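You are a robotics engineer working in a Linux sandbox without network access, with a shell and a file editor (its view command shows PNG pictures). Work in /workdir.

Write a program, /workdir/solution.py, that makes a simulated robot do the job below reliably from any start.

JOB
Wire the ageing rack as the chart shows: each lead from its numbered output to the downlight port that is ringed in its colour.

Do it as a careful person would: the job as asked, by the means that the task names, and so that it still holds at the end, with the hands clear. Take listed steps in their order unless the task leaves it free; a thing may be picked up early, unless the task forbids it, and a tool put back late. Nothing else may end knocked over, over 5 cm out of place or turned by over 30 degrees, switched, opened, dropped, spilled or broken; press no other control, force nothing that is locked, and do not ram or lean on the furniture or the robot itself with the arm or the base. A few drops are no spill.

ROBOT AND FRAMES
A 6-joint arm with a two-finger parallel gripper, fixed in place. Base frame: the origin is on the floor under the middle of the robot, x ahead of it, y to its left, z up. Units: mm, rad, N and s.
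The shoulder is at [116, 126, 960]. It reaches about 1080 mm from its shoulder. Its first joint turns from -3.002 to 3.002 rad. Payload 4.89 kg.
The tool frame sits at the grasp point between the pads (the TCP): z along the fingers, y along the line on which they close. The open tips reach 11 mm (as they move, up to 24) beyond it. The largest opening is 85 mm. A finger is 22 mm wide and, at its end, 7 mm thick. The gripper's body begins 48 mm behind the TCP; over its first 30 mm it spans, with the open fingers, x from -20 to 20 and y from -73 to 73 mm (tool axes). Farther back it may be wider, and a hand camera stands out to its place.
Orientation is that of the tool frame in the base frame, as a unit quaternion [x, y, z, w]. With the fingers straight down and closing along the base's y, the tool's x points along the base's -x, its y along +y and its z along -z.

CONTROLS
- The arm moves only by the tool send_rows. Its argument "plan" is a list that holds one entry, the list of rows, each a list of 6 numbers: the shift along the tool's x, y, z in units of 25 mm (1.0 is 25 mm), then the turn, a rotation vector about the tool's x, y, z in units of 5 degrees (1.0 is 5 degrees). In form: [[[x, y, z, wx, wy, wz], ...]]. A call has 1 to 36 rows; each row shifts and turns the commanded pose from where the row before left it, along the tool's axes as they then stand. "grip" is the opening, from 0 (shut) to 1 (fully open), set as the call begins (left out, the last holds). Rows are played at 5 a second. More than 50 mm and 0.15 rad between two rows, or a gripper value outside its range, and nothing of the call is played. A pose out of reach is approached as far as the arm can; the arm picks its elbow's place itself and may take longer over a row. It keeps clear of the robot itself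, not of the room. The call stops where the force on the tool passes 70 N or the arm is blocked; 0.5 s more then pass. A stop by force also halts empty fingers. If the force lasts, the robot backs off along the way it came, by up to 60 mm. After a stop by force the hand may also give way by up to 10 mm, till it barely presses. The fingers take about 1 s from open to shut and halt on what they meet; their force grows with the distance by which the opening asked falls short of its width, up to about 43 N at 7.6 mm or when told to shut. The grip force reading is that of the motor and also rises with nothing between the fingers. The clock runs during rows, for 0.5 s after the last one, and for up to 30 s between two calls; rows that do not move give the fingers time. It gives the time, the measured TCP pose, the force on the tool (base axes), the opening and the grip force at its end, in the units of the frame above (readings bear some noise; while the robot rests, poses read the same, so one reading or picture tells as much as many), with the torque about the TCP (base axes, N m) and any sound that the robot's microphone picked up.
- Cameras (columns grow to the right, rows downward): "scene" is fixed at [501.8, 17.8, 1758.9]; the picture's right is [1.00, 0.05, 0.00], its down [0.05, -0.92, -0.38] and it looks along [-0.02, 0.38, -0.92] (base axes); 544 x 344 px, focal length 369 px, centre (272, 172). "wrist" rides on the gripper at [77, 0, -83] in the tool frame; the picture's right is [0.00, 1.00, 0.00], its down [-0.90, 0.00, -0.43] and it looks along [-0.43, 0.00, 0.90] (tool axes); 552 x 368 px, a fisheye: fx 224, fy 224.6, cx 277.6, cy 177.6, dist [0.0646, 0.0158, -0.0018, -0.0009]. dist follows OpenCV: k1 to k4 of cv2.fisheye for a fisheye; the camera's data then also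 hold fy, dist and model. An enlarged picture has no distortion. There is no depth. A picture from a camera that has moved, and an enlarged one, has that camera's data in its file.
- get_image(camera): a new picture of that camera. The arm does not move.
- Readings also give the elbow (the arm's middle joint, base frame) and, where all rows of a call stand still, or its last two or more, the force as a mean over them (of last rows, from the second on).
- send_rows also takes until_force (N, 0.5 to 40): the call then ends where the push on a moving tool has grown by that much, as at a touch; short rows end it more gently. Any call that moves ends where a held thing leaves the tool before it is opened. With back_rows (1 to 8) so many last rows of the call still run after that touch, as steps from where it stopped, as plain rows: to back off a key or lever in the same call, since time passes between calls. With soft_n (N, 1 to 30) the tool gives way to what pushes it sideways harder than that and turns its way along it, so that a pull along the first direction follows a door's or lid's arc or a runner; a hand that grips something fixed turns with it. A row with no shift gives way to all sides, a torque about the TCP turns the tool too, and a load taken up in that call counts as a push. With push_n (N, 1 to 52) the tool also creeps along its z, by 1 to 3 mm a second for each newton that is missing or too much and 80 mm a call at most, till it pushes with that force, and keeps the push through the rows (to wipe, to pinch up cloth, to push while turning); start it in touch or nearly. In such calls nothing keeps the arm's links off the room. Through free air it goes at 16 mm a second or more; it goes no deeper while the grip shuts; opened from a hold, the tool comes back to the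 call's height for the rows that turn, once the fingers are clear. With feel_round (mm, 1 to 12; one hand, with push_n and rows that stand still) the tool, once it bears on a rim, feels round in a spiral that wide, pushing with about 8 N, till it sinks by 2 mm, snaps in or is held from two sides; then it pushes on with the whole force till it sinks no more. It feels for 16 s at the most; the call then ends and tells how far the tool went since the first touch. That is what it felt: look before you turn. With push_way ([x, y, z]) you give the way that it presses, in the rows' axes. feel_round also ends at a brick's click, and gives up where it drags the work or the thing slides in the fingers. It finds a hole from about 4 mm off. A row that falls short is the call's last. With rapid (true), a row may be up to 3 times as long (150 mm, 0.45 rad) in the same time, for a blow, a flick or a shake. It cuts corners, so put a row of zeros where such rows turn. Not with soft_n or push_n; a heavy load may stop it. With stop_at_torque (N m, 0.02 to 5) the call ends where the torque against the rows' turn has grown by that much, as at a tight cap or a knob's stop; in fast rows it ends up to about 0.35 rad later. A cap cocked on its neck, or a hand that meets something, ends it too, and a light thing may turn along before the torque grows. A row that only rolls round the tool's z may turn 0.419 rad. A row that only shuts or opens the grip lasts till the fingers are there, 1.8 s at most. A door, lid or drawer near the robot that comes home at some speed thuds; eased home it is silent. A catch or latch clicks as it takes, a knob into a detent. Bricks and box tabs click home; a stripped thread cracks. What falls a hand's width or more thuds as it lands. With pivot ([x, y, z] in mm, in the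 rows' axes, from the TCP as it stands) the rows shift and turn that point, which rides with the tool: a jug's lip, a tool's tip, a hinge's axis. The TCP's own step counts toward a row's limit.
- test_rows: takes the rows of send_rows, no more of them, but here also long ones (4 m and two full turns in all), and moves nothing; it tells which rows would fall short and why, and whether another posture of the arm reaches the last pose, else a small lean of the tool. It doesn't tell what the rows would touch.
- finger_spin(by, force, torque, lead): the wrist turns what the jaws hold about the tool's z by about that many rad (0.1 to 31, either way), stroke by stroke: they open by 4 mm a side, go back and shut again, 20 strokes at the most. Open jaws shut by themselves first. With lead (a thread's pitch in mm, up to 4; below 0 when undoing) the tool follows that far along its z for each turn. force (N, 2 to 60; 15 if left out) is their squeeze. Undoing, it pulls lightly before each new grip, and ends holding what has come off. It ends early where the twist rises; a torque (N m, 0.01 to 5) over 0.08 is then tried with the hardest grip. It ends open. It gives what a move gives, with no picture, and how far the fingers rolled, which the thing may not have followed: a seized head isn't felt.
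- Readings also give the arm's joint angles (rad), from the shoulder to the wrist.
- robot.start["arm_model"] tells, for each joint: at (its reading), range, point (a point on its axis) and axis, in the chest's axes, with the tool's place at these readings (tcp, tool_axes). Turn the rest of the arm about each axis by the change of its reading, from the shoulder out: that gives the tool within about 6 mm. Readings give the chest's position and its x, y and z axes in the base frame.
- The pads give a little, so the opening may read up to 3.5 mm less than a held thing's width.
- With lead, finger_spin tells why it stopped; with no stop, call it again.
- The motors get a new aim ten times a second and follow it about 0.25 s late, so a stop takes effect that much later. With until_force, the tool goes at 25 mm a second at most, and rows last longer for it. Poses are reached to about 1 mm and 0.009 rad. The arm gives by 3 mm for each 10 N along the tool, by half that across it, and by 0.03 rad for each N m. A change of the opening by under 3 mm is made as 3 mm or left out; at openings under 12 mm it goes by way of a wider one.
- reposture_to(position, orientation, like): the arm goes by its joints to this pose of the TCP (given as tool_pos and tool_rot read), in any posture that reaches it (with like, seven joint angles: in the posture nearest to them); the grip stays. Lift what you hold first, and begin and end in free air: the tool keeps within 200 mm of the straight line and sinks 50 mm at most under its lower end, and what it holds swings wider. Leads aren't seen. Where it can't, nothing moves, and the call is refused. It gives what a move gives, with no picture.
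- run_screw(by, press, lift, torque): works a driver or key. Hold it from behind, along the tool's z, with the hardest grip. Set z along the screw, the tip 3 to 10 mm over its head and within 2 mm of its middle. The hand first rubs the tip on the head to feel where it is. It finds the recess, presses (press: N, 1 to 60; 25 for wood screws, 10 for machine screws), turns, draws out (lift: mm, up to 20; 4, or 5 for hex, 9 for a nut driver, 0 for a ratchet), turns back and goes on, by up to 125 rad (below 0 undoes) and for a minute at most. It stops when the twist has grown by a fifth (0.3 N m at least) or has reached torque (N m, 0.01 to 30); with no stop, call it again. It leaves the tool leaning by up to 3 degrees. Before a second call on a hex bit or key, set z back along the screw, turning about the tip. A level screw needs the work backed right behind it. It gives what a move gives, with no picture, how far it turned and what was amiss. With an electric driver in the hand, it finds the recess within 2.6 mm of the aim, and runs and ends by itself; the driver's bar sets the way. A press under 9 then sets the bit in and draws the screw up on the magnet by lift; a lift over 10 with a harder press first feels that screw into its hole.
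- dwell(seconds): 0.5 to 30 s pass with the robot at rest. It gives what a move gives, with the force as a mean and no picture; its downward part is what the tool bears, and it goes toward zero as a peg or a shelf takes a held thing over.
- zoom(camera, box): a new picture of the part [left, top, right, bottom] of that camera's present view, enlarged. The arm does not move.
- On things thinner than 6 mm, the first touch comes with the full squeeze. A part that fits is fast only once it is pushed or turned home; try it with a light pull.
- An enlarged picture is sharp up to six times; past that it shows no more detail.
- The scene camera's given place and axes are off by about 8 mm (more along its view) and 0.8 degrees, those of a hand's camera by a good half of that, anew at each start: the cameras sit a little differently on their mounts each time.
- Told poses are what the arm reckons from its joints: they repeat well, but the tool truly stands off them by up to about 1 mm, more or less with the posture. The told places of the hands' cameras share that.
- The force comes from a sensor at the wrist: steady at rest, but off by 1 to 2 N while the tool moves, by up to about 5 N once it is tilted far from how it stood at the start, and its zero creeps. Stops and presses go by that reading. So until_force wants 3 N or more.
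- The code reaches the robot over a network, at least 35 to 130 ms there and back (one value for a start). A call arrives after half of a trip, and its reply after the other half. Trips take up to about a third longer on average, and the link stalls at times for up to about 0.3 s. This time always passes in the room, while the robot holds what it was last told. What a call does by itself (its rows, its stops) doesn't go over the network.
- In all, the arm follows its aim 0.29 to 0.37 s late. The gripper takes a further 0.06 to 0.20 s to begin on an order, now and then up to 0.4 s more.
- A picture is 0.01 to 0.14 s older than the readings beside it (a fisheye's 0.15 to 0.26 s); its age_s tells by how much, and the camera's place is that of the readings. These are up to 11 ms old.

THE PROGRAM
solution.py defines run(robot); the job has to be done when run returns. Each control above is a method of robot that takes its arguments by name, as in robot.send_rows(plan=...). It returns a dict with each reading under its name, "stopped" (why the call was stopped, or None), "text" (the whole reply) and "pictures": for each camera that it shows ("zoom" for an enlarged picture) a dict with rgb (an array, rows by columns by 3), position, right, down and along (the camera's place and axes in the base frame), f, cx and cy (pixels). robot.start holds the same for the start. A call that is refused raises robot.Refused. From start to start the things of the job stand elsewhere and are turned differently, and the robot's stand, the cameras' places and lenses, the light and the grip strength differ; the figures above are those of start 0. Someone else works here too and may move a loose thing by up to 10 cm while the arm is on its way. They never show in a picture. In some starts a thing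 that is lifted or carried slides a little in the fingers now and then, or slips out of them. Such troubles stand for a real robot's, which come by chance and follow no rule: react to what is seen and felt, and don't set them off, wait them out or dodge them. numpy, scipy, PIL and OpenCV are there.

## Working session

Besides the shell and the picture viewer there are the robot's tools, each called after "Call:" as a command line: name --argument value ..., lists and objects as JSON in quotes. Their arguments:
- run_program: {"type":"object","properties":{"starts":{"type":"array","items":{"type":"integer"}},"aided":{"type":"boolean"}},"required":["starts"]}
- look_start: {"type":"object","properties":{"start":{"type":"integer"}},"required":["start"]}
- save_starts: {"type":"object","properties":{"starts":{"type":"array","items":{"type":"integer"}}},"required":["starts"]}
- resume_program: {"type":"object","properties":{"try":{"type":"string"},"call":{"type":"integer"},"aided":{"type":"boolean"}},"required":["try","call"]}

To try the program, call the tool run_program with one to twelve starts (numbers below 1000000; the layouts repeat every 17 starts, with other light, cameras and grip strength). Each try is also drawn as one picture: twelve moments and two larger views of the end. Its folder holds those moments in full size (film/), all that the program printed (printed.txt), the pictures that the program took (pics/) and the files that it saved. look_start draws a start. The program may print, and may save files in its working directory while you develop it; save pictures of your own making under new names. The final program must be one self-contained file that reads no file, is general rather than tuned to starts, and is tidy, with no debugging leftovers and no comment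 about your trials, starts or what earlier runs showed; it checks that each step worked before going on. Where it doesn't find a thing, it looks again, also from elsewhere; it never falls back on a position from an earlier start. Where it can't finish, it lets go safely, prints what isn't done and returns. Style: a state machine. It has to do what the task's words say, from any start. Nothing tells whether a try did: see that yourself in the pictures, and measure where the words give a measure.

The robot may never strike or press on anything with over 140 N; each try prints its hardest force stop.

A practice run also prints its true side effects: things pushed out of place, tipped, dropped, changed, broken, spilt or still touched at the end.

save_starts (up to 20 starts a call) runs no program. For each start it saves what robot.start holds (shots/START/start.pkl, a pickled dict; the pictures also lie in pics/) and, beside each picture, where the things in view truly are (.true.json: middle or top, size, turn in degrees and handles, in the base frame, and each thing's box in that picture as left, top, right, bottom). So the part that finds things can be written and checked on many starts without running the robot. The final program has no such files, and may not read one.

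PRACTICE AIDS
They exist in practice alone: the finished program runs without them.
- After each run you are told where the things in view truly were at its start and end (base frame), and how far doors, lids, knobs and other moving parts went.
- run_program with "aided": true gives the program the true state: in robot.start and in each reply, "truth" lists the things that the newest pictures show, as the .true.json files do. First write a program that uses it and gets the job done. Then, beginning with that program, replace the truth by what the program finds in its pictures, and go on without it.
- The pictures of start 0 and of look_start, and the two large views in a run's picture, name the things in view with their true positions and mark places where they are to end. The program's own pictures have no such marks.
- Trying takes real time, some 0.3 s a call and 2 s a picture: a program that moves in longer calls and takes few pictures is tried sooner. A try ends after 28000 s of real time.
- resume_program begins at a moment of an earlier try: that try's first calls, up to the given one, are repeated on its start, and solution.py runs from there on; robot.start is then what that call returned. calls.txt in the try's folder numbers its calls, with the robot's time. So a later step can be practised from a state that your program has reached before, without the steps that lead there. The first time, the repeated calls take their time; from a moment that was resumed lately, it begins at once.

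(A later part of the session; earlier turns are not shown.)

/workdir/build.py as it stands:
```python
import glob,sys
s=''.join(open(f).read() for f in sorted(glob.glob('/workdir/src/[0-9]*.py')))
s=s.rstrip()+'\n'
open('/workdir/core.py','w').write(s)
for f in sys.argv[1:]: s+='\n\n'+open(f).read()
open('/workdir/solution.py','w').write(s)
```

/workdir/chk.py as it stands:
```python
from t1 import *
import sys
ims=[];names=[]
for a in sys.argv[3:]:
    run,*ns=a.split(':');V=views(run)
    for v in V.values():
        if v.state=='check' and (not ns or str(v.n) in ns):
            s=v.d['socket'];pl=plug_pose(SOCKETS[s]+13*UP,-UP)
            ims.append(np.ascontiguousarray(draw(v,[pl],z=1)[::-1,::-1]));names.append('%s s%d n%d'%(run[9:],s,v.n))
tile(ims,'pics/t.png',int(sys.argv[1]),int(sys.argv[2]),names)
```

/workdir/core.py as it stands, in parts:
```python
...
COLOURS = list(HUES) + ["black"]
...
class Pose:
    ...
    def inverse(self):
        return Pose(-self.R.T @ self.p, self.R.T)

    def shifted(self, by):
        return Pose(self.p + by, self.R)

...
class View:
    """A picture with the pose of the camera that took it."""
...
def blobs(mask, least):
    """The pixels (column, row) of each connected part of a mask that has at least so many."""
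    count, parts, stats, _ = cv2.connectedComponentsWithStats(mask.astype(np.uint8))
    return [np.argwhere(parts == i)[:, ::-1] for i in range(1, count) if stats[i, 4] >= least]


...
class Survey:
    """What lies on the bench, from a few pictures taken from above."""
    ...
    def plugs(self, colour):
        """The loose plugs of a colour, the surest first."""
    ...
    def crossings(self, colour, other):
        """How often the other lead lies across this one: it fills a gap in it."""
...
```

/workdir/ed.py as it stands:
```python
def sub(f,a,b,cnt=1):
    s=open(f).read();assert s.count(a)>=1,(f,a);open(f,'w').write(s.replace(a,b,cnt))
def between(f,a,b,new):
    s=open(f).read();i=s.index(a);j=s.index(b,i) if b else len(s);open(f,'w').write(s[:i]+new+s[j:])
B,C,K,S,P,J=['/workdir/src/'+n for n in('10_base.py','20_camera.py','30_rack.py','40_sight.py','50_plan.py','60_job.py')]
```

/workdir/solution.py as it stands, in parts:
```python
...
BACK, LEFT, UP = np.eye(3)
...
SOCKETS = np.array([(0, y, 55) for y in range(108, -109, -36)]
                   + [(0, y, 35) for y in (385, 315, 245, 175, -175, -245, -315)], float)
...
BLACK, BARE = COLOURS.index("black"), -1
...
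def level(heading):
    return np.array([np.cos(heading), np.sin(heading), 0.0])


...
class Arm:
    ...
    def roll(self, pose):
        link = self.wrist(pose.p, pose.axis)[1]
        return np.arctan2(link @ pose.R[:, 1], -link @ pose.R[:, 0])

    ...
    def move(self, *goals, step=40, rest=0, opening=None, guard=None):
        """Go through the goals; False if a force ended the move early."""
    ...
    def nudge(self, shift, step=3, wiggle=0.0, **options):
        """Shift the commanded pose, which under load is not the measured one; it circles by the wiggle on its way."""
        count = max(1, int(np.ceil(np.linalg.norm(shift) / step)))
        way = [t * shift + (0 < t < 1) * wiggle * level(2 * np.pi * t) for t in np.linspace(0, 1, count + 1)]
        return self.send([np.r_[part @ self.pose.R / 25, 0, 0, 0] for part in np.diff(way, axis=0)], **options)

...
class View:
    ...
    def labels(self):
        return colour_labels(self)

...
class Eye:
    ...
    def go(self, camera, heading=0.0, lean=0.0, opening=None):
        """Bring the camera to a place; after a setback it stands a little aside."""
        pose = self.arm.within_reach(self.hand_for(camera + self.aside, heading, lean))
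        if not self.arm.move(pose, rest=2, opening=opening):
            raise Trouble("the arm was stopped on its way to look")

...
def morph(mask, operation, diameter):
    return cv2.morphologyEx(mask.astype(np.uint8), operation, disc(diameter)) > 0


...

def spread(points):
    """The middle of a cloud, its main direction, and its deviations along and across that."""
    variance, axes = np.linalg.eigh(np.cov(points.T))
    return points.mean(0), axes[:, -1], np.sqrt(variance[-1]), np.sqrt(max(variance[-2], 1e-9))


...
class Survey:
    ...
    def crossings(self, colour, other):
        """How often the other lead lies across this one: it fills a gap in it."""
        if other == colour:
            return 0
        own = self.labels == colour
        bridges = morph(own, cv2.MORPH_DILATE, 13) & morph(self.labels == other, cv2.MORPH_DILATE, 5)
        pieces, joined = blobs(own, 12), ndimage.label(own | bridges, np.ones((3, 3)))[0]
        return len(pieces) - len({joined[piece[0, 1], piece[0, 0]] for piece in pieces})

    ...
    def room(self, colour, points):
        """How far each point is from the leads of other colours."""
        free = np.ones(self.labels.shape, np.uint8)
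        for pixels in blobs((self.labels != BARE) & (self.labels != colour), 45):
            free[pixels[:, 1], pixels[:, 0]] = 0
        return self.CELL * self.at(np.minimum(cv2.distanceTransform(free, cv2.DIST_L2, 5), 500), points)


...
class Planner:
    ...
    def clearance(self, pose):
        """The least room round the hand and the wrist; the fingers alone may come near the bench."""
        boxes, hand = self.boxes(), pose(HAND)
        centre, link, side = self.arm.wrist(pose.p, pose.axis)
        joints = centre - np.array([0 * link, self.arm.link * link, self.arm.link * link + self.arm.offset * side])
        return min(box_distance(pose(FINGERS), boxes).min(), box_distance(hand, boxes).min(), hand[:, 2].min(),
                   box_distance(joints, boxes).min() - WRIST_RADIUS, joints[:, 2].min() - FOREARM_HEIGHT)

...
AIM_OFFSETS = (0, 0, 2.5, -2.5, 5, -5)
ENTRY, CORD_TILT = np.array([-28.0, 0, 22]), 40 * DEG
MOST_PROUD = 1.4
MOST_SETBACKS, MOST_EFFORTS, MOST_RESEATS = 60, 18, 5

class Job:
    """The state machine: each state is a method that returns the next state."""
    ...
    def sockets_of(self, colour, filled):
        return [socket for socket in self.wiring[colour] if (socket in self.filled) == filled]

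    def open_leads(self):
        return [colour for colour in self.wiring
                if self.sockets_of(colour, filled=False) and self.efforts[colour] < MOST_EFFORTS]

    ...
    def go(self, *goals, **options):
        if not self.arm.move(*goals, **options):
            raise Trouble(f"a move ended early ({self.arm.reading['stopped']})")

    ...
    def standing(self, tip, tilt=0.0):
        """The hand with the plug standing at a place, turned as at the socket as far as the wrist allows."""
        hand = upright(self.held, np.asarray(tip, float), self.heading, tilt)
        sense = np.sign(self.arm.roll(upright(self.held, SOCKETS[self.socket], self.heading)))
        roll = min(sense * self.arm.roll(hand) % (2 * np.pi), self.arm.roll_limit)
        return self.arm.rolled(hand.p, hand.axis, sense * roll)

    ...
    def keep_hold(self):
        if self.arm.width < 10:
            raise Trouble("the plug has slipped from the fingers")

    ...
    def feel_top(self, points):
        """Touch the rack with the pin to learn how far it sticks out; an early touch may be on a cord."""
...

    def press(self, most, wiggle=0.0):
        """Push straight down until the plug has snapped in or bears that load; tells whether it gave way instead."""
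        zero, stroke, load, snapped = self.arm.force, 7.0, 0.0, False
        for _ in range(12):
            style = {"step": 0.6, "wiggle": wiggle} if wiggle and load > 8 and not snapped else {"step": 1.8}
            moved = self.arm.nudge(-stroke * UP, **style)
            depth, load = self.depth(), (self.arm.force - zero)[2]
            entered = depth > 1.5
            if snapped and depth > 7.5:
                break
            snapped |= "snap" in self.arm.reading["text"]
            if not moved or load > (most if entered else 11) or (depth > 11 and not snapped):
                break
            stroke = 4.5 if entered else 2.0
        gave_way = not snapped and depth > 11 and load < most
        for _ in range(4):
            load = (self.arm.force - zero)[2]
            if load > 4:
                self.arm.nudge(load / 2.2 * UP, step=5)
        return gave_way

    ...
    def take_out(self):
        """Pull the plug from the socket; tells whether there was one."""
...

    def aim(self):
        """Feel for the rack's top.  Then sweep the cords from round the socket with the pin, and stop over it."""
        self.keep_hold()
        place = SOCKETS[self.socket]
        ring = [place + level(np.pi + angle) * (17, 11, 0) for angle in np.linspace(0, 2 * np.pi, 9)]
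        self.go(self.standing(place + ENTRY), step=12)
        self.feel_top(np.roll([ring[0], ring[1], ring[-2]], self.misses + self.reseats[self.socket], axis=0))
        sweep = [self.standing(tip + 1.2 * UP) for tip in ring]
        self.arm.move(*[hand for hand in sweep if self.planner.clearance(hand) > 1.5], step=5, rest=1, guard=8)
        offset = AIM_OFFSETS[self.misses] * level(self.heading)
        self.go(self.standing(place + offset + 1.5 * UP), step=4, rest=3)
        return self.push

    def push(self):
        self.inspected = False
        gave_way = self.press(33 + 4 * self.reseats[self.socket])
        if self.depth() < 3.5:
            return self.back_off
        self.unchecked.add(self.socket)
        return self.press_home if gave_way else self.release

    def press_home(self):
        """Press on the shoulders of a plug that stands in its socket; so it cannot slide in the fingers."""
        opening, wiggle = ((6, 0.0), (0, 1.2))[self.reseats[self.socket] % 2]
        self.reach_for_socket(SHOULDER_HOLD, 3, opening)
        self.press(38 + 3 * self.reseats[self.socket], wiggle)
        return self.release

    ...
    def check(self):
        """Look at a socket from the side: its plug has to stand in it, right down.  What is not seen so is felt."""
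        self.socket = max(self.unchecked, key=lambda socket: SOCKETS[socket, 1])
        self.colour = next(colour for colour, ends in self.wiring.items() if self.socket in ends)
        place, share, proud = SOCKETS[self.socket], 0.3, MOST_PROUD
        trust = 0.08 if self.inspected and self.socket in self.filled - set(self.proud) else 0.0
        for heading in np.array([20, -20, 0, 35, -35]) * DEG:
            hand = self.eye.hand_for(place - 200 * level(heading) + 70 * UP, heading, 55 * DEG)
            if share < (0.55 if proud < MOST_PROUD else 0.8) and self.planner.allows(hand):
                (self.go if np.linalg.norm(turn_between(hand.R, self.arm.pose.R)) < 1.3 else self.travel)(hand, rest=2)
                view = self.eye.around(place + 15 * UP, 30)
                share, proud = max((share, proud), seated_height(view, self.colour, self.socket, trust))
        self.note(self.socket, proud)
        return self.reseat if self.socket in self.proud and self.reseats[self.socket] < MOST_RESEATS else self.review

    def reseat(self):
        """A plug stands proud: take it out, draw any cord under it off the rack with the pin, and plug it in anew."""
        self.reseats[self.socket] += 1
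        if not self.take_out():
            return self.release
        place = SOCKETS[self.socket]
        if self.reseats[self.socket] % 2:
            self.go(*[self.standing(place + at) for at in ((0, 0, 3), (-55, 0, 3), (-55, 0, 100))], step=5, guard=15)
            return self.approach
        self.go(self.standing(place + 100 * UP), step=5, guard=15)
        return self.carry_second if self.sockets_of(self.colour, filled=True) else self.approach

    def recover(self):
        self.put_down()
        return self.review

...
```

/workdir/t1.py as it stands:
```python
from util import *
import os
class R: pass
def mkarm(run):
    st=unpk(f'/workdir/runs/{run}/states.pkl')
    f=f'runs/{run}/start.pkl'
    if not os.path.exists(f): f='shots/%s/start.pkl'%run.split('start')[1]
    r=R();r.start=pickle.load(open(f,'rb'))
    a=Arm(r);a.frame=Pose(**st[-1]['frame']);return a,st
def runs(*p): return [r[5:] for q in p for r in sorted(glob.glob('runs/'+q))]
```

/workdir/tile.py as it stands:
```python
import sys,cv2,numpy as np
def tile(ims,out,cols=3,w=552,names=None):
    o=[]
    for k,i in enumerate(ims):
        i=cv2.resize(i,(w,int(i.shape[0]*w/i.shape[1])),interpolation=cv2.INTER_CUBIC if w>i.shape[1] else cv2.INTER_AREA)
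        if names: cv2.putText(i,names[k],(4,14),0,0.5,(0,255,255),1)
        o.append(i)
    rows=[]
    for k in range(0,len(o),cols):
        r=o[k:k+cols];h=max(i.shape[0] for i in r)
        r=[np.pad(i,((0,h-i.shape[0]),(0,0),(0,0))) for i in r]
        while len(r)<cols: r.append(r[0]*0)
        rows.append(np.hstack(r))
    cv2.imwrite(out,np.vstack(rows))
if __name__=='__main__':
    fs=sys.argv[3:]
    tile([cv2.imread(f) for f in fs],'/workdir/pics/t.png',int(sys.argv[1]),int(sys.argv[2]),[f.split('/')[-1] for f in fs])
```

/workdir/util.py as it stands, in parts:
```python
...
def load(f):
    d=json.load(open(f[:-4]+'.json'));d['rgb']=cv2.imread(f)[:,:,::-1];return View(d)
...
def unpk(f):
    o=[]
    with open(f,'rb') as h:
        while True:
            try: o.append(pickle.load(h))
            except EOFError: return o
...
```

```bash
cd /workdir/runs/019_start522/pics && python /workdir/tile.py 6 250 $(for n in 535 564 575 602 613 644 655 675 686 706 717 747; do echo ${n}_zoom.png; done) && python - <<'E'
import cv2
i=cv2.imread('/workdir/pics/t.png');print(i.shape)
E
ls /workdir/runs/019_start528/pics | grep png | sed 's/_zoom.png//' | tr '\n' ' '
```

```text
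(500, 1500, 3)
000_scene.png 000_wrist.png 001_scene.png 003_wrist.png 006 008 011 013 016 018 021 023 026 029 031 034 046 066 069 072 074 077 079 082 090 112 115 117 119 122 124 126 137 157 160 163 165 167 169 172 178 199 203 205 207 209 211 214 224 239 257 260 262 264 267 269 271 277 292 321 324 326 328 331 333 335 344 362 365 368 370 372 374 376 386 404 416 446 458 488 499 532 542 561 572 602 605 607 609 611 613 615 621 639 642 644 646 648 650 652 663 665 667 669 671 673 679 698 701 703 705 707 709 711 720 736 739 741 743 745 747 749 755 774 776 779 781 783 785 787 789 800 817 820 822 824 826 828 830 836 856 858 860 862 864 866 868 870 872 874 876 878 880 882 884 886 888 890 892 894 896 898 
```

View /workdir/pics/t.png

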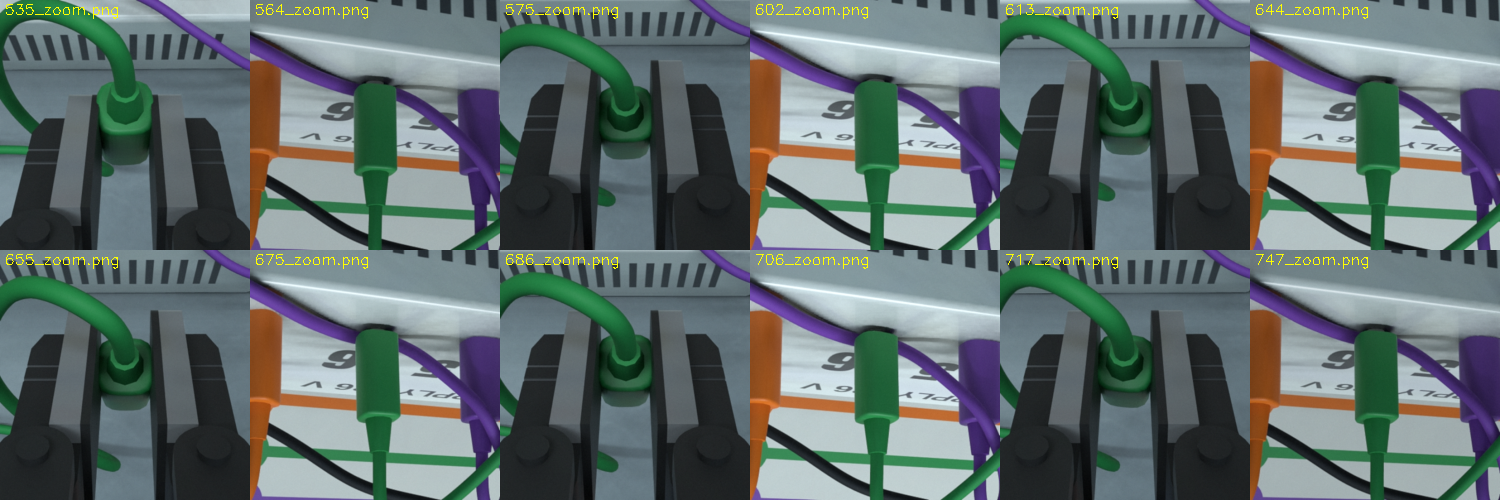

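```bash
cd /workdir/runs/019_start528/pics && python /workdir/tile.py 6 250 $(for n in 344 362 365 368 374 376 386 404 416 446 458 488 499 532 542 561 572 602 605 607 611 615 621 639; do echo ${n}_zoom.png; done)
```

```text
(no output)
```

View /workdir/pics/t.png

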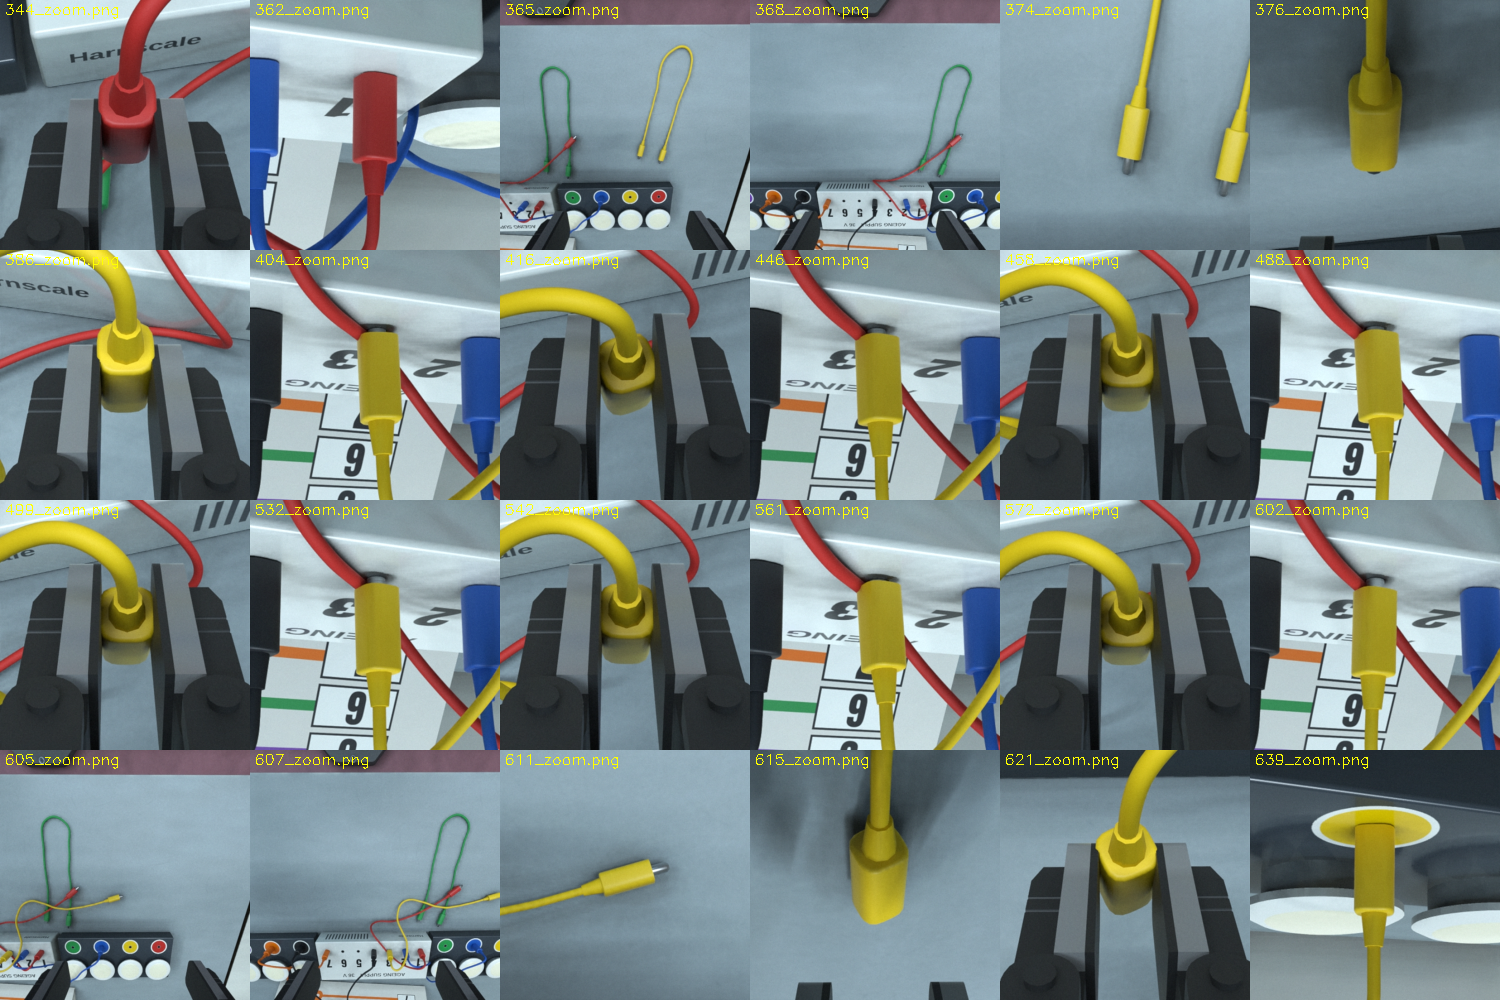

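```bash
cd /workdir && cat mkresume.py stop.py; sed -n 20,60p util.py; cat runs/019_start528/pics/365_zoom.json | tr -d ' \n' | cut -c1-500; cat > t6.py <<'E'
from t1 import *
import json
def clean_view(run,ref,n):
    st=unpk(f'runs/{ref}/states.pkl')[-1]
    d=json.load(open(f'runs/{run}/pics/%03d_zoom.json'%n));d['rgb']=cv2.imread(f'runs/{run}/pics/%03d_zoom.png'%n)[:,:,::-1]
    v=View(d);v.white=st['white'];v.pose=Pose(**st['frame']).inverse()@v.told@Pose(**st['error']);return v
if __name__=='__main__':
    b=Survey([clean_view('019_start528','020_start528',n) for n in (365,368,370)])
    for c in range(7): print(COLOURS[c],[b.crossings(c,o) for o in range(7)],sorted(len(p) for p in blobs(b.labels==c,1))[-8:],len(b.plugs(c)))
E
echo; python t6.py
```

```text
import sys,pickle,os
from util import unpk
st=[s for s in unpk(f'runs/{sys.argv[1]}/states.pkl') if s['n']==int(sys.argv[2])][-1]
if len(sys.argv)>3: st['state']=sys.argv[3]
f=f'runs/{sys.argv[1]}/start.pkl'
if not os.path.exists(f): f='shots/%s/start.pkl'%sys.argv[1].split('start')[1]
st['start']={k:v for k,v in pickle.load(open(f,'rb')).items() if k not in('pictures','truth','text')}
print(st['state'],st['colour'],st['socket'])
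open('res.py','w').write('RESUME=%r\n'%pickle.dumps(st))
os.system('python build.py dbg.py res.py '+' '.join(sys.argv[4:]))
_survey0=Job.survey
def survey(self):
    self.count=getattr(self,'count',0)+1
    if self.count>STOP: return None
    return _survey0(self)
Job.survey=survey
STOP=2
Job.report=lambda s:0
        c=(v.project(plugs[0].p)+.5)*z-.5;r=int(crop*v.scale(plugs[0].p)*z)
        im=cv2.getRectSubPix(im,(2*r,2*r),tuple(map(float,c)))
    return im
PAL=np.array([(0,0,255),(0,128,255),(0,255,255),(0,200,0),(255,60,0),(200,0,160),(0,0,0),(200,200,200)],np.uint8)
def unpk(f):
    o=[]
    with open(f,'rb') as h:
        while True:
            try: o.append(pickle.load(h))
            except EOFError: return o
def views(run):
    o={}
    for d in unpk(f'/workdir/runs/{run}/views.pkl'):
        L=dict(d['lens']);L['rgb']=cv2.imread(f'/workdir/runs/{run}/v%04d.png'%d['n'])[:,:,::-1]
        v=View(L);v.pose=Pose(**d['pose']);v.hand=Pose(**d['hand']);v.white=d['white'];v.d=d;v.n=d['n']
        v.held=d['held'] and Pose(**d['held']);v.plug=d['plug'] and Pose(**d['plug']);v.colour=d['colour'];v.state=d['state'];o[d['n']]=v
    return o
{"position":[606.8,380.8,1136.6],"right":[0.0061,1.0,0.0075],"down":[0.9027,-0.0088,0.4303],"along":[0.4303,0.0041,-0.9027],"f":379.8,"cx":276.1,"cy":406.4,"age_s":0.244}

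red [0, 0, 0, 0, 0, 0, 0] [11, 196, 239] 1
orange [0, 0, 0, 0, 0, 0, 0] [1, 2, 5, 17] 0
yellow [0, 0, 0, 0, 0, 0, 0] [1, 1, 1134] 2
green [1, 1, 0, 0, 0, 0, 0] [15, 223, 531] 1
blue [0, 0, 0, 0, 0, 0, 0] [] 0
purple [0, 0, 0, 0, 0, 0, 0] [845] 2
black [0, 0, 0, 0, 0, 0, 0] [6, 9, 11, 12, 16, 23, 391, 415] 0
```

```bash
cd /workdir && python - <<'E'
from t6 import *
V=[clean_view('019_start528','020_start528',n) for n in (365,368,370)]
P=[v.pose for v in V];rng=np.random.default_rng(0)
for k in range(10):
    d=rng.normal(0,0.4,3)
    for v,p in zip(V,P): v.pose=p.shifted(d)
    b=Survey(V);print([b.crossings(0,o) for o in range(7)],[b.crossings(o,0) for o in range(7)],sorted(len(p) for p in blobs(b.labels==2,1)))
E
```

```text
[0, 1, 0, 1, 0, 0, 0] [0, 0, 0, 1, 0, 0, 0] [1, 1, 1135]
[0, 1, 0, 1, 0, 0, 0] [0, 0, 0, 1, 0, 0, 0] [2, 1139]
[0, 0, 0, 0, 0, 0, 0] [0, 0, 0, 1, 0, 0, 0] [1, 1, 1138]
[0, 1, 1, 1, 0, 0, 0] [0, 0, 0, 1, 0, 0, 0] [1, 1137]
[0, 0, 0, 0, 0, 0, 0] [0, 0, 0, 1, 0, 0, 0] [1, 1133]
[0, 1, 1, 1, 0, 0, 0] [0, 0, 0, 1, 0, 0, 0] [2, 1137]
[0, 1, 0, 1, 0, 0, 0] [0, 0, 0, 1, 0, 0, 0] [1, 1, 1, 1141]
[0, 0, 0, 0, 0, 0, 0] [0, 0, 0, 1, 0, 0, 0] [1, 1131]
[0, 1, 0, 1, 0, 0, 0] [0, 0, 0, 1, 0, 0, 0] [1, 2, 1129]
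[0, 1, 1, 1, 0, 0, 0] [0, 0, 0, 1, 0, 0, 0] [1, 2, 1138]
```

```bash
cd /workdir && cat > e3.py <<'E'
from ed import *
sub(C,'''def spread(points):''','''def without_specks(mask, least):
    _, parts, stats, _ = cv2.connectedComponentsWithStats(mask.astype(np.uint8))
    return mask & (stats[parts, 4] >= least)


def spread(points):''')
sub(S,'''        own = self.labels == colour
        bridges = morph(own, cv2.MORPH_DILATE, 13) & morph(self.labels == other, cv2.MORPH_DILATE, 5)
''','''        own, across = self.labels == colour, without_specks(self.labels == other, 25)
        bridges = morph(own, cv2.MORPH_DILATE, 13) & morph(across, cv2.MORPH_DILATE, 5)
''')
between(S,'''        free = np.ones(self.labels.shape''','''        return self.CELL * self.at''','''        free = 1 - without_specks((self.labels != BARE) & (self.labels != colour), 45).astype(np.uint8)
''')
sub(J,'MOST_RESEATS = 60, 18, 5','MOST_RESEATS = 60, 18, 10')
sub(J,'''MOST_PROUD = 1.4
''','''RING = np.array([level(np.pi + angle) * (17, 11, 0) for angle in np.linspace(0, 2 * np.pi, 9)])
RAKE = np.array([(16, 8, 0), (-21, -8, 0), (-24, -30, 0), (-55, -30, 0)], float)
MOST_PROUD = 1.4
''')
sub(J,'''    def press(self, most, wiggle=0.0):
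        """Push straight down until the plug has snapped in or bears that load; tells whether it gave way instead."""
''','''    def sweep(self, way, hop):
        """Draw the pin over the rack along a way by the socket; it may first hop over any cord to where that begins."""
        tips = SOCKETS[self.socket] + way + 1.2 * UP
        if hop:
            self.arm.nudge(6 * UP)
            tips = np.r_[tips[:1] + 6 * UP, tips]
        hands = [hand for hand in map(self.standing, tips) if self.planner.clearance(hand) > 1.5]
        self.arm.move(*hands, step=5, rest=1, guard=8)

    def press(self, most, wiggle=0.0):
        """Push straight down until the plug has snapped in or bears that load; tells whether it gave way instead."""
        most += 4 * min(self.reseats[self.socket], 4)
''')
sub(J,'self.press(33 + 4 * self.reseats[self.socket])','self.press(33)')
sub(J,'self.press(38 + 3 * self.reseats[self.socket], wiggle)','self.press(38, wiggle)')
between(J,'    def aim(self):','        offset = AIM_OFFSETS','''    def aim(self):
        """Feel for the rack's top, sweep the cords from round the socket with the pin, and stop over it.

        A cord may spring back, so the attempts differ: they push it back, rake it forward or spread it outward.
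        """
        self.keep_hold()
        place, attempt = SOCKETS[self.socket], self.misses + self.reseats[self.socket]
        self.go(self.standing(place + ENTRY), step=12)
        self.feel_top(place + np.roll(RING[[0, 1, -2]], attempt, axis=0))
        if attempt % 2:
            self.sweep(RAKE * (1, 2 - attempt % 4, 1), hop=True)
        if attempt % 4:
            self.sweep(np.r_[np.zeros((1, 3)), RING], hop=True)
        else:
            self.sweep(RING, hop=False)
''')
sub(J,'''        return self.reseat if self.socket in self.proud and self.reseats[self.socket] < MOST_RESEATS else self.review
''','''        allowed = MOST_RESEATS // 2 if self.open_leads() else MOST_RESEATS
        return self.reseat if self.socket in self.proud and self.reseats[self.socket] < allowed else self.review
''')
between(J,'    def reseat(self):','    def recover(self):','''    def reseat(self):
        """A plug stands proud, as on a cord: take it out and plug it in anew, every other time from higher up."""
        self.reseats[self.socket] += 1
        if not self.take_out():
            return self.release
        place = SOCKETS[self.socket]
        if self.reseats[self.socket] % 2:
            self.go(self.standing(place + ENTRY), self.standing(place + (-55, 0, 100)), step=5, guard=15)
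            return self.approach
        self.go(self.standing(place + 100 * UP), step=5, guard=15)
        return self.carry_second if self.sockets_of(self.colour, filled=True) else self.approach

''')
E
python e3.py && python build.py && awk 'length>120{print FILENAME": "FNR}' solution.py
cat > callof.py <<'E'
import sys,glob
run=sys.argv[1]
z=sorted(int(f.split('/')[-1].split('_')[0]) for f in glob.glob(f'runs/{run}/pics/*_zoom.png'))
c=[l.split() for l in open(f'runs/{run}/calls.txt') if 'zoom' in l]
assert len(z)==len(c)
for n in sys.argv[2:]: print(n,c[z.index(int(n))][:3])
E
python callof.py 019_start522 535 564; python callof.py 019_start528 386 404
cat > mkres2.py <<'E'
# mkres2.py REF n state colour socket filled,.. 
import sys,pickle,os
from util import unpk
ref=sys.argv[1]
st=unpk(f'runs/{ref}/states.pkl')[-1]
st.update(n=int(sys.argv[2]),state=sys.argv[3],colour=int(sys.argv[4]),socket=int(sys.argv[5]),filled=set(eval(sys.argv[6])),held=None,plug=None)
st['start']=pickle.load(open(f'runs/{ref}/start.pkl','rb'))
open('res.py','w').write('RESUME=%r\n'%pickle.dumps(st))
os.system('python build.py dbg.py res.py '+' '.join(sys.argv[7:]))
E
cat > stop0.py <<'E'
Job.survey=lambda s:None
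Job.report=lambda s:0
def begin(self):
    self.unchecked.add(self.socket);return self.check
Job.begin=begin
E
cd runs/019_start522/pics && python /workdir/tile.py 3 500 515_zoom.png 517_zoom.png 519_zoom.png
```

```text
535 ['483', '1054.3', 's']
564 ['511', '1103.6', 's']
386 ['340', '734.5', 's']
404 ['358', '768.9', 's']
```

View /workdir/pics/t.png

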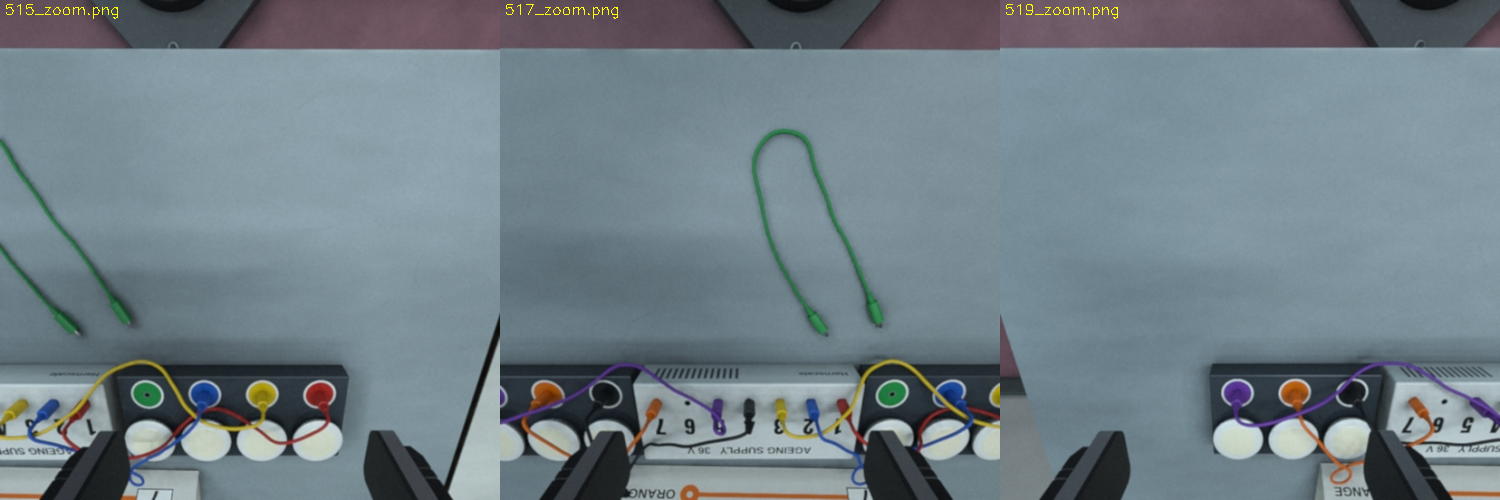

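```bash
cd /workdir && python mkres2.py 020_start522 511 begin 3 5 "set(range(14))-{5,10}" stop0.py
```

```text
(no output)
```

Call:
resume_program --try "019_start522" --call 511

```text
start 522: the program ran to its end; ended at 1170 s after 32 calls; force stops 0; side effects: none; picture: runs/021_start522/film.png
truly, at the start (base frame, mm): red lead middle [332.0, 470.0, 743.0]; red plug middle [381.0, 581.0, 746.0], turned -36.0 degrees; red plug middle [423.0, 550.0, 746.0], turned -36.0 degrees; yellow lead middle [274.0, 564.0, 743.0]; yellow plug middle [320.0, 676.0, 746.0], turned -35.0 degrees; yellow plug middle [363.0, 646.0, 746.0], turned -35.0 degrees; blue lead middle [425.0, 316.0, 744.0]; blue plug middle [525.0, 381.0, 746.0], turned -67.0 degrees; blue plug middle [546.0, 336.0, 746.0], turned -69.0 degrees; green lead middle [396.0, 385.0, 744.0]; green plug middle [452.0, 494.0, 746.0], turned -39.0 degrees; green plug middle [492.0, 459.0, 746.0], turned -41.0 degrees; black lead middle [695.0, 134.0, 743.0]; black plug middle [736.0, 249.0, 746.0], turned -32.0 degrees; black plug middle [780.0, 221.0, 746.0], turned -32.0 degrees; orange lead middle [505.0, 245.0, 743.0]
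truly, at the end (base frame, mm): red lead middle [469.0, 643.0, 822.0]; red plug middle [353.0, 729.0, 788.0], turned 134.0 degrees; red plug middle [549.0, 533.0, 808.0], turned 48.0 degrees; yellow lead middle [497.0, 572.0, 812.0]; yellow plug middle [403.0, 679.0, 788.0], turned 133.0 degrees; yellow plug middle [600.0, 482.0, 808.0], turned 136.0 degrees; blue lead middle [557.0, 608.0, 814.0]; blue plug middle [452.0, 629.0, 788.0], turned 129.0 degrees; blue plug middle [575.0, 507.0, 808.0], turned 135.0 degrees; green lead middle [591.0, 402.0, 782.0]; green plug middle [442.0, 467.0, 746.0], turned 66.0 degrees; green plug middle [677.0, 405.0, 808.0], turned 138.0 degrees; black lead middle [731.0, 406.0, 838.0]; black plug middle [626.0, 456.0, 808.0], turned 105.0 degrees; black plug middle [749.0, 332.0, 788.0], turned 114.0 degrees; orange lead middle [796.0, 377.0, 816.0]
filled 13 sim 1170 real 101 cpu 1
```

```bash
cd /workdir && python mkres2.py 020_start528 358 begin 2 2 "{0,1,3,6,9,11,12}" stop0.py
```

```text
(no output)
```

Call:
resume_program --try "019_start528" --call 358

```text
start 528: the program ran to its end; ended at 1197 s after 217 calls; force stops 0; side effects: none; picture: runs/022_start528/film.png
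truly, at the start (base frame, mm): red lead middle [553.0, 327.0, 743.0]; red plug middle [674.0, 321.0, 746.0], turned -105.0 degrees; red plug middle [660.0, 271.0, 746.0], turned -105.0 degrees; yellow lead middle [597.0, 473.0, 743.0]; yellow plug middle [718.0, 472.0, 746.0], turned -103.0 degrees; yellow plug middle [707.0, 421.0, 746.0], turned -103.0 degrees; blue lead middle [620.0, 40.0, 743.0]; blue plug middle [727.0, 96.0, 746.0], turned -75.0 degrees; blue plug middle [741.0, 46.0, 746.0], turned -75.0 degrees; green lead middle [631.0, 238.0, 743.0]; green plug middle [755.0, 245.0, 746.0], turned -104.0 degrees; green plug middle [743.0, 195.0, 746.0], turned -104.0 degrees; black lead middle [599.0, -114.0, 743.0]; black plug middle [718.0, -93.0, 746.0], turned -91.0 degrees; black plug middle [717.0, -145.0, 746.0], turned -93.0 degrees; orange lead middle [565.0, -47.0, 744.0]
truly, at the end (base frame, mm): red lead middle [778.0, 144.0, 783.0]; red plug middle [816.0, 188.0, 808.0], turned 81.0 degrees; red plug middle [689.0, 263.0, 750.0], turned -117.0 degrees; yellow lead middle [750.0, 191.0, 780.0]; yellow plug middle [702.0, 358.0, 747.0], turned 17.0 degrees; yellow plug middle [815.0, 116.0, 812.0], turned 79.0 degrees; blue lead middle [860.0, 234.0, 806.0]; blue plug middle [815.0, 152.0, 809.0], turned -77.0 degrees; blue plug middle [815.0, 325.0, 788.0], turned 90.0 degrees; green lead middle [631.0, 238.0, 743.0]; green plug middle [755.0, 245.0, 746.0], turned -103.0 degrees; green plug middle [743.0, 195.0, 746.0], turned -104.0 degrees; black lead middle [884.0, -15.0, 837.0]; black plug middle [815.0, -95.0, 788.0], turned 97.0 degrees; black plug middle [815.0, 80.0, 809.0], turned 75.0 degrees; orange lead middle [858.0,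 -111.0, 820.0]
filled 8 sim 1197 real 863 cpu 3
```

```bash
cd /workdir && for r in runs/021* runs/022*; do echo == $r; grep -v '   fit' $r/log.txt | cut -c1-120; done
```

```text
== runs/021_start522
check n=512 t=1104 green 
reseat n=514 t=1105 green 
      d 7.5 [-0.3 -2.2 -1.6] [-1.1 -0. ] 12.0
      FORCE 520 [-1.0, -4.2, -9.4]
      d 5.5 [-3.7 -2.3 -9.4] [-0.7 -0.2] 12.0
      d -1.6 [ 0.2 -2.2 -2.5] [ 0.2 -0.4] 12.0
      d -7.0 [-0.4 -2.1 -2.2] [ 0.1 -0.5] 12.0
approach n=523 t=1128 green 
   hold [-7.1 -0.  24.3] 47.3 w 12.0
aim n=525 t=1130 green 5
      # 528 stopped in row 10: the force on the tool changed by as much as was asked; the commanded po []
      d 1.2 [-0.8 -1.8 -1.2] [-12.8   7.5] 12.0
push n=534 t=1153 green 5
      d 3.1 [ 1.  -1.6  3.1] [ 0.6 -0.3] 12.0
      d 4.9 [-0.9 -1.1  9.2] [ 0.7 -0. ] 12.0
      # 537  ['heard: snap']
      d 8.6 [-1.3 -1.1  9. ] [0.3 0.2] 12.0
      d 9.9 [-1.1 -0.6 16. ] [0.4 0. ] 12.0
      d 9.9 [ 0.4 -0.7  0.8] [0.1 0.2] 12.0
release n=539 t=1159 green 
review n=541 t=1163 green 
check n=541 t=1163 green 
review n=543 t=1170 green 
== runs/022_start528
check n=359 t=769 yellow 
reseat n=361 t=770 yellow 
      d 6.6 [ 1.4 -1.  -0.6] [-0.1  0.2] 13.3
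      d 1.7 [ 1.5 -0.8  2. ] [0.5 0.2] 13.3
      d -2.7 [ 1.  -0.6 -1.8] [ 0.1 -0.2] 13.3
      d -8.4 [ 1.4 -1.1 -0.9] [ 0.2 -0.2] 13.3
approach n=370 t=796 yellow 
   hold [-8.5  0.  23. ] 47.0 w 13.0
aim n=372 t=797 yellow 2
      # 375 stopped in row 10: the force on the tool changed by as much as was asked; the commanded po []
      d 0.2 [ 1.4 -0.9 -0.1] [-12.2   8.1] 13.0
push n=381 t=820 yellow 2
      d 3.0 [ 1.4 -0.5  4.1] [-0.7 -0.1] 13.0
      d 5.0 [ 0.4 -1.2  9.2] [ 0.1 -0.1] 13.0
      d 6.2 [-0.1 -1.1 14.2] [-0.3 -0.5] 13.0
      d 7.1 [-0.6 -1.1 20.9] [ 0.1 -0.2] 13.0
      d 9.4 [-1.  -1.2 24.9] [-0.3 -0.4] 11.9
      d 10.6 [-1.6 -1.2 29.7] [-0.  0.] 11.9
      d 13.2 [-2.7  0.7 33.8] [-0.3 -0.1] 11.9
      d 12.7 [ 2.  -0.9  0.6] [-0.6  0.2] 11.9
press_home n=390 t=832 yellow 
      d 3.4 [ 0.3 -0.7 12.3] [ 0.5 -0.5] 6.8
      d 4.6 [ 0.3  0.3 17.4] [ 1.7 -0.3] 6.8
      d 4.7 [-1.2  1.1 24.8] [0.9 0.6] 6.8
      # 397  ['heard: snap']
      d 6.7 [-0.6  0.3 30.6] [1.8 0.6] 7.2
      d 8.2 [ 0.2  1.6 36.6] [1.8 0.3] 7.2
release n=400 t=850 yellow 
review n=402 t=854 yellow 
check n=402 t=854 yellow 
reseat n=406 t=863 yellow 
      d 8.2 [ 0.6 -0.2 -1. ] [-0.4  0.4] 12.2
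      # 412  ['heard: pop']
      d 1.9 [ 1.4 -0.9 -1.2] [-0.   0.7] 12.2
      d -2.1 [ 1.1 -1.2 -1.8] [-0.2  0.5] 12.2
      d -6.9 [ 1.9 -0.6 -1.5] [-0.   0.5] 12.2
approach n=415 t=886 yellow 
   hold [-8.   0.  23.3] 48.6 w 11.9
aim n=417 t=888 yellow 2
      # 420 stopped in row 11: the force on the tool changed by as much as was asked; the commanded po []
      d 1.3 [ 1.3 -1.  -0.1] [-12.5  -7.2] 11.9
push n=424 t=903 yellow 2
      d 2.1 [ 0.3 -0.4  5.6] [ 0.2 -0.3] 11.9
      d 5.2 [-0.1  0.7  8.6] [0.2 0.4] 11.9
      d 6.7 [-0.6  1.5 14.3] [0.2 0.4] 11.9
      d 8.1 [-1.2 -0.  19.7] [0.8 0.1] 11.9
      d 8.8 [-1.5  1.4 25.8] [1.3 0.2] 11.9
      d 10.8 [-2.2  1.8 31.6] [1.4 0.3] 11.9
      d 12.9 [-2.1  2.  36.9] [ 1.5 -0.1] 11.9
      d 12.3 [ 1.1 -0.5  1.1] [1.2 0.2] 11.9
press_home n=433 t=914 yellow 
      d 6.9 [-0.2  0.7  4.5] [-0.1  0.7] 7.2
      d 7.3 [ 0.1 -0.3 12. ] [0.3 0.7] 7.2
      d 8.6 [-0.2  0.4 18. ] [0.1 0.8] 7.2
      d 8.7 [-0.7  0.4 25.6] [0.5 0.8] 7.2
      # 441  ['heard: snap']
      d 9.6 [-1.   0.6 33.4] [1.3 0.9] 7.2
      d 9.0 [-4.   2.3 42.1] [1.3 0.9] 7.2
release n=444 t=931 yellow 
review n=446 t=935 yellow 
check n=446 t=935 yellow 
reseat n=448 t=942 yellow 
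      d 7.1 [ 1.6 -0.1 -0.6] [ 0.2 -0.1] 13.0
      # 454  ['heard: pop']
      d 2.3 [ 1.9 -0.1  2.1] [ 0.  -0.2] 13.0
      d -2.5 [ 1.2 -0.8 -0.9] [-0.1 -0.3] 13.0
      d -7.2 [ 1.7 -0.6 -0.8] [-0.3 -0.2] 13.0
approach n=457 t=967 yellow 
   hold [-8.8  0.  22.6] 46.6 w 13.0
aim n=459 t=969 yellow 2
      # 462 stopped in row 10: the force on the tool changed by as much as was asked; the commanded po []
      d 1.1 [ 1.  -0.4  0.2] [-17.2   0.2] 13.0
push n=468 t=990 yellow 2
      d 3.7 [ 0.7 -2.3  4.6] [-0.4 -0.4] 13.0
      d 4.9 [ 0.7 -2.7  9.8] [-0.5 -0.3] 13.0
      d 7.4 [-0.3 -0.9 13.6] [-0.3 -0.2] 13.0
      d 7.4 [-1.4 -1.5 21.5] [-0.2 -0.2] 13.0
      d 9.2 [-2.  -1.2 26.8] [-0.1 -0.2] 11.9
      d 10.7 [-1.8 -1.5 31.4] [-0.2 -0.3] 11.9
      d 12.4 [-2.4 -1.5 36.8] [ 0.4 -0.1] 11.9
      d 10.6 [ 0.8 -0.7  2.7] [-0.2 -0.1] 11.9
press_home n=477 t=1002 yellow 
      d 3.5 [ 0.5 -0.9 11.6] [0.4 0.1] 6.5
      d 5.6 [ 0.2 -0.6 16.3] [1.3 0.1] 6.5
      d 5.7 [-0.2 -0.7 22.1] [1.3 0.3] 6.5
      d 6.4 [-0.2 -0.5 30.1] [1.4 0.4] 6.5
      d 8.0 [-1.2 -0.2 35.5] [1.6 0.3] 6.5
      d 8.3 [-1.3 -0.2 43.1] [1.8 0.4] 6.5
      # 487  ['heard: snap']
      d 10.4 [-5.1  0.1 49.3] [1.  0.5] 6.5
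release n=489 t=1025 yellow 
review n=491 t=1030 yellow 
check n=491 t=1030 yellow 
reseat n=493 t=1036 yellow 
      d 6.8 [ 1.5 -0.5 -0.6] [0.2 0.1] 11.9
      d 4.8 [-0.2 -0.2 -7.3] [ 0.2 -0.1] 11.9
      # 500  ['heard: pop']
      d -2.5 [ 1.1 -0.7 -1.1] [ 1.1 -0.1] 11.9
      d -7.3 [ 1.1 -0.8 -1. ] [ 1.1 -0.2] 11.9
approach n=502 t=1059 yellow 
   hold [-8.2  0.  23.1] 49.7 w 11.9
aim n=504 t=1062 yellow 2
      # 507 stopped in row 10: the force on the tool changed by as much as was asked; the commanded po []
      d 0.8 [ 1.7 -1.   0.5] [-11.8   7.1] 11.9
push n=510 t=1074 yellow 2
      d 2.1 [ 0.4 -0.7  5.9] [0.3 0.1] 11.9
      d 4.8 [-1.5 -1.4  9.3] [-0.6  0. ] 11.9
      d 6.2 [-0.1 -1.  14.6] [ 0.3 -0.1] 11.9
      d 7.1 [-0.3 -0.5 21. ] [ 0.5 -0.5] 11.9
      d 9.4 [-0.4 -1.6 25.5] [ 0.8 -0.2] 11.9
      d 12.1 [-2.3 -0.2 28. ] [ 0.2 -0.1] 11.9
      d 11.2 [1.4 1.6 0.7] [-0.1  0.1] 11.9
press_home n=518 t=1084 yellow 
      d 6.9 [ 0.8 -0.4  6.4] [ 0.4 -0.3] 7.2
      d 7.0 [ 0.3 -0.9 14.1] [ 0.4 -0.2] 7.2
      d 8.2 [-0.3  0.1 19.7] [0.4 0.4] 7.6
      d 8.3 [-1.8  1.2 30. ] [0.8 0.7] 7.6
      # 526  ['heard: snap']
      d 9.6 [-1.5  0.9 34.1] [1.1 1.1] 7.6
      d 9.6 [-3.3  2.2 42.7] [1.1 0.8] 7.6
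release n=529 t=1101 yellow 
review n=531 t=1105 yellow 
check n=531 t=1105 yellow 
reseat n=533 t=1112 yellow 
      d 6.5 [ 1.  -0.9 -0.6] [0.1 0.4] 11.9
      d 4.1 [-0.9 -1.  -5.7] [0.5 0.2] 11.9
      # 540  ['heard: pop']
      d -3.1 [ 1.2 -0.7 -0.9] [ 0.2 -0.3] 11.9
      d -8.0 [ 1.6 -1.  -0.9] [ 0.  -0.1] 11.9
approach n=542 t=1135 yellow 
   hold [-8.6  0.  22.7] 48.4 w 11.9
aim n=544 t=1137 yellow 2
      # 547 stopped in row 10: the force on the tool changed by as much as was asked; the commanded po []
      d 0.3 [ 2.  -0.7  0.2] [-12.   -7.8] 11.9
push n=553 t=1159 yellow 2
      d 3.2 [ 0.2 -0.3  4.9] [-0.5 -0.5] 11.9
      d 5.6 [-2.4  0.7  9.1] [-0.4 -0.2] 11.9
      d 6.3 [-2.7  0.7 15.3] [ 0.2 -0.3] 11.9
      d 7.6 [-3.5 -0.1 20.7] [ 0.8 -0.1] 11.9
      d 9.6 [-1.1  0.6 25.8] [ 1.1 -0.5] 11.9
      d 11.3 [-2.   0.4 30.8] [ 1.3 -0.3] 11.9
      d 10.0 [ 1.4 -0.3  1.8] [ 0.6 -0.3] 11.9
press_home n=561 t=1170 yellow 
      d 2.3 [ 0.6 -0.6 11.4] [ 1.  -0.3] 6.1
      d 3.8 [ 1.  -0.4 16.9] [ 1.5 -0.5] 6.1
      # 567  ['heard: snap']
      d 5.0 [ 1.2  0.  23.5] [ 1.5 -0.3] 6.1
      d 6.0 [-0.7  0.3 30.6] [1.5 0.3] 6.1
      d 7.9 [-1.3  2.  35.6] [1.8 0.4] 6.5
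release n=571 t=1186 yellow 
review n=573 t=1190 yellow 
check n=573 t=1190 yellow 
review n=575 t=1197 yellow 
```

```bash
cd /workdir && python chk.py 6 250 022_start528:361:404:448:493:533:575 && cp pics/t.png pics/a.png && cd runs/019_start528/pics && python - <<'E'
import cv2,numpy as np
a=cv2.imread('/workdir/pics/a.png')
o=[]
for n,box in ((365,(0,330,280,520)),(368,(260,330,540,520)),(607,(260,330,540,520))):
    i=cv2.imread('%d_zoom.png'%n);print(i.shape)
    s=i.shape[1]/552;x0,y0,x1,y1=[int(b*s) for b in box]
    o.append(cv2.resize(i[y0:y1,x0:x1][::-1,::-1],(500,340),interpolation=cv2.INTER_CUBIC))
cv2.imwrite('/workdir/pics/t.png',np.vstack([a,np.hstack(o)]))
E
```

```text
(552, 552, 3)
(552, 552, 3)
(552, 552, 3)
```

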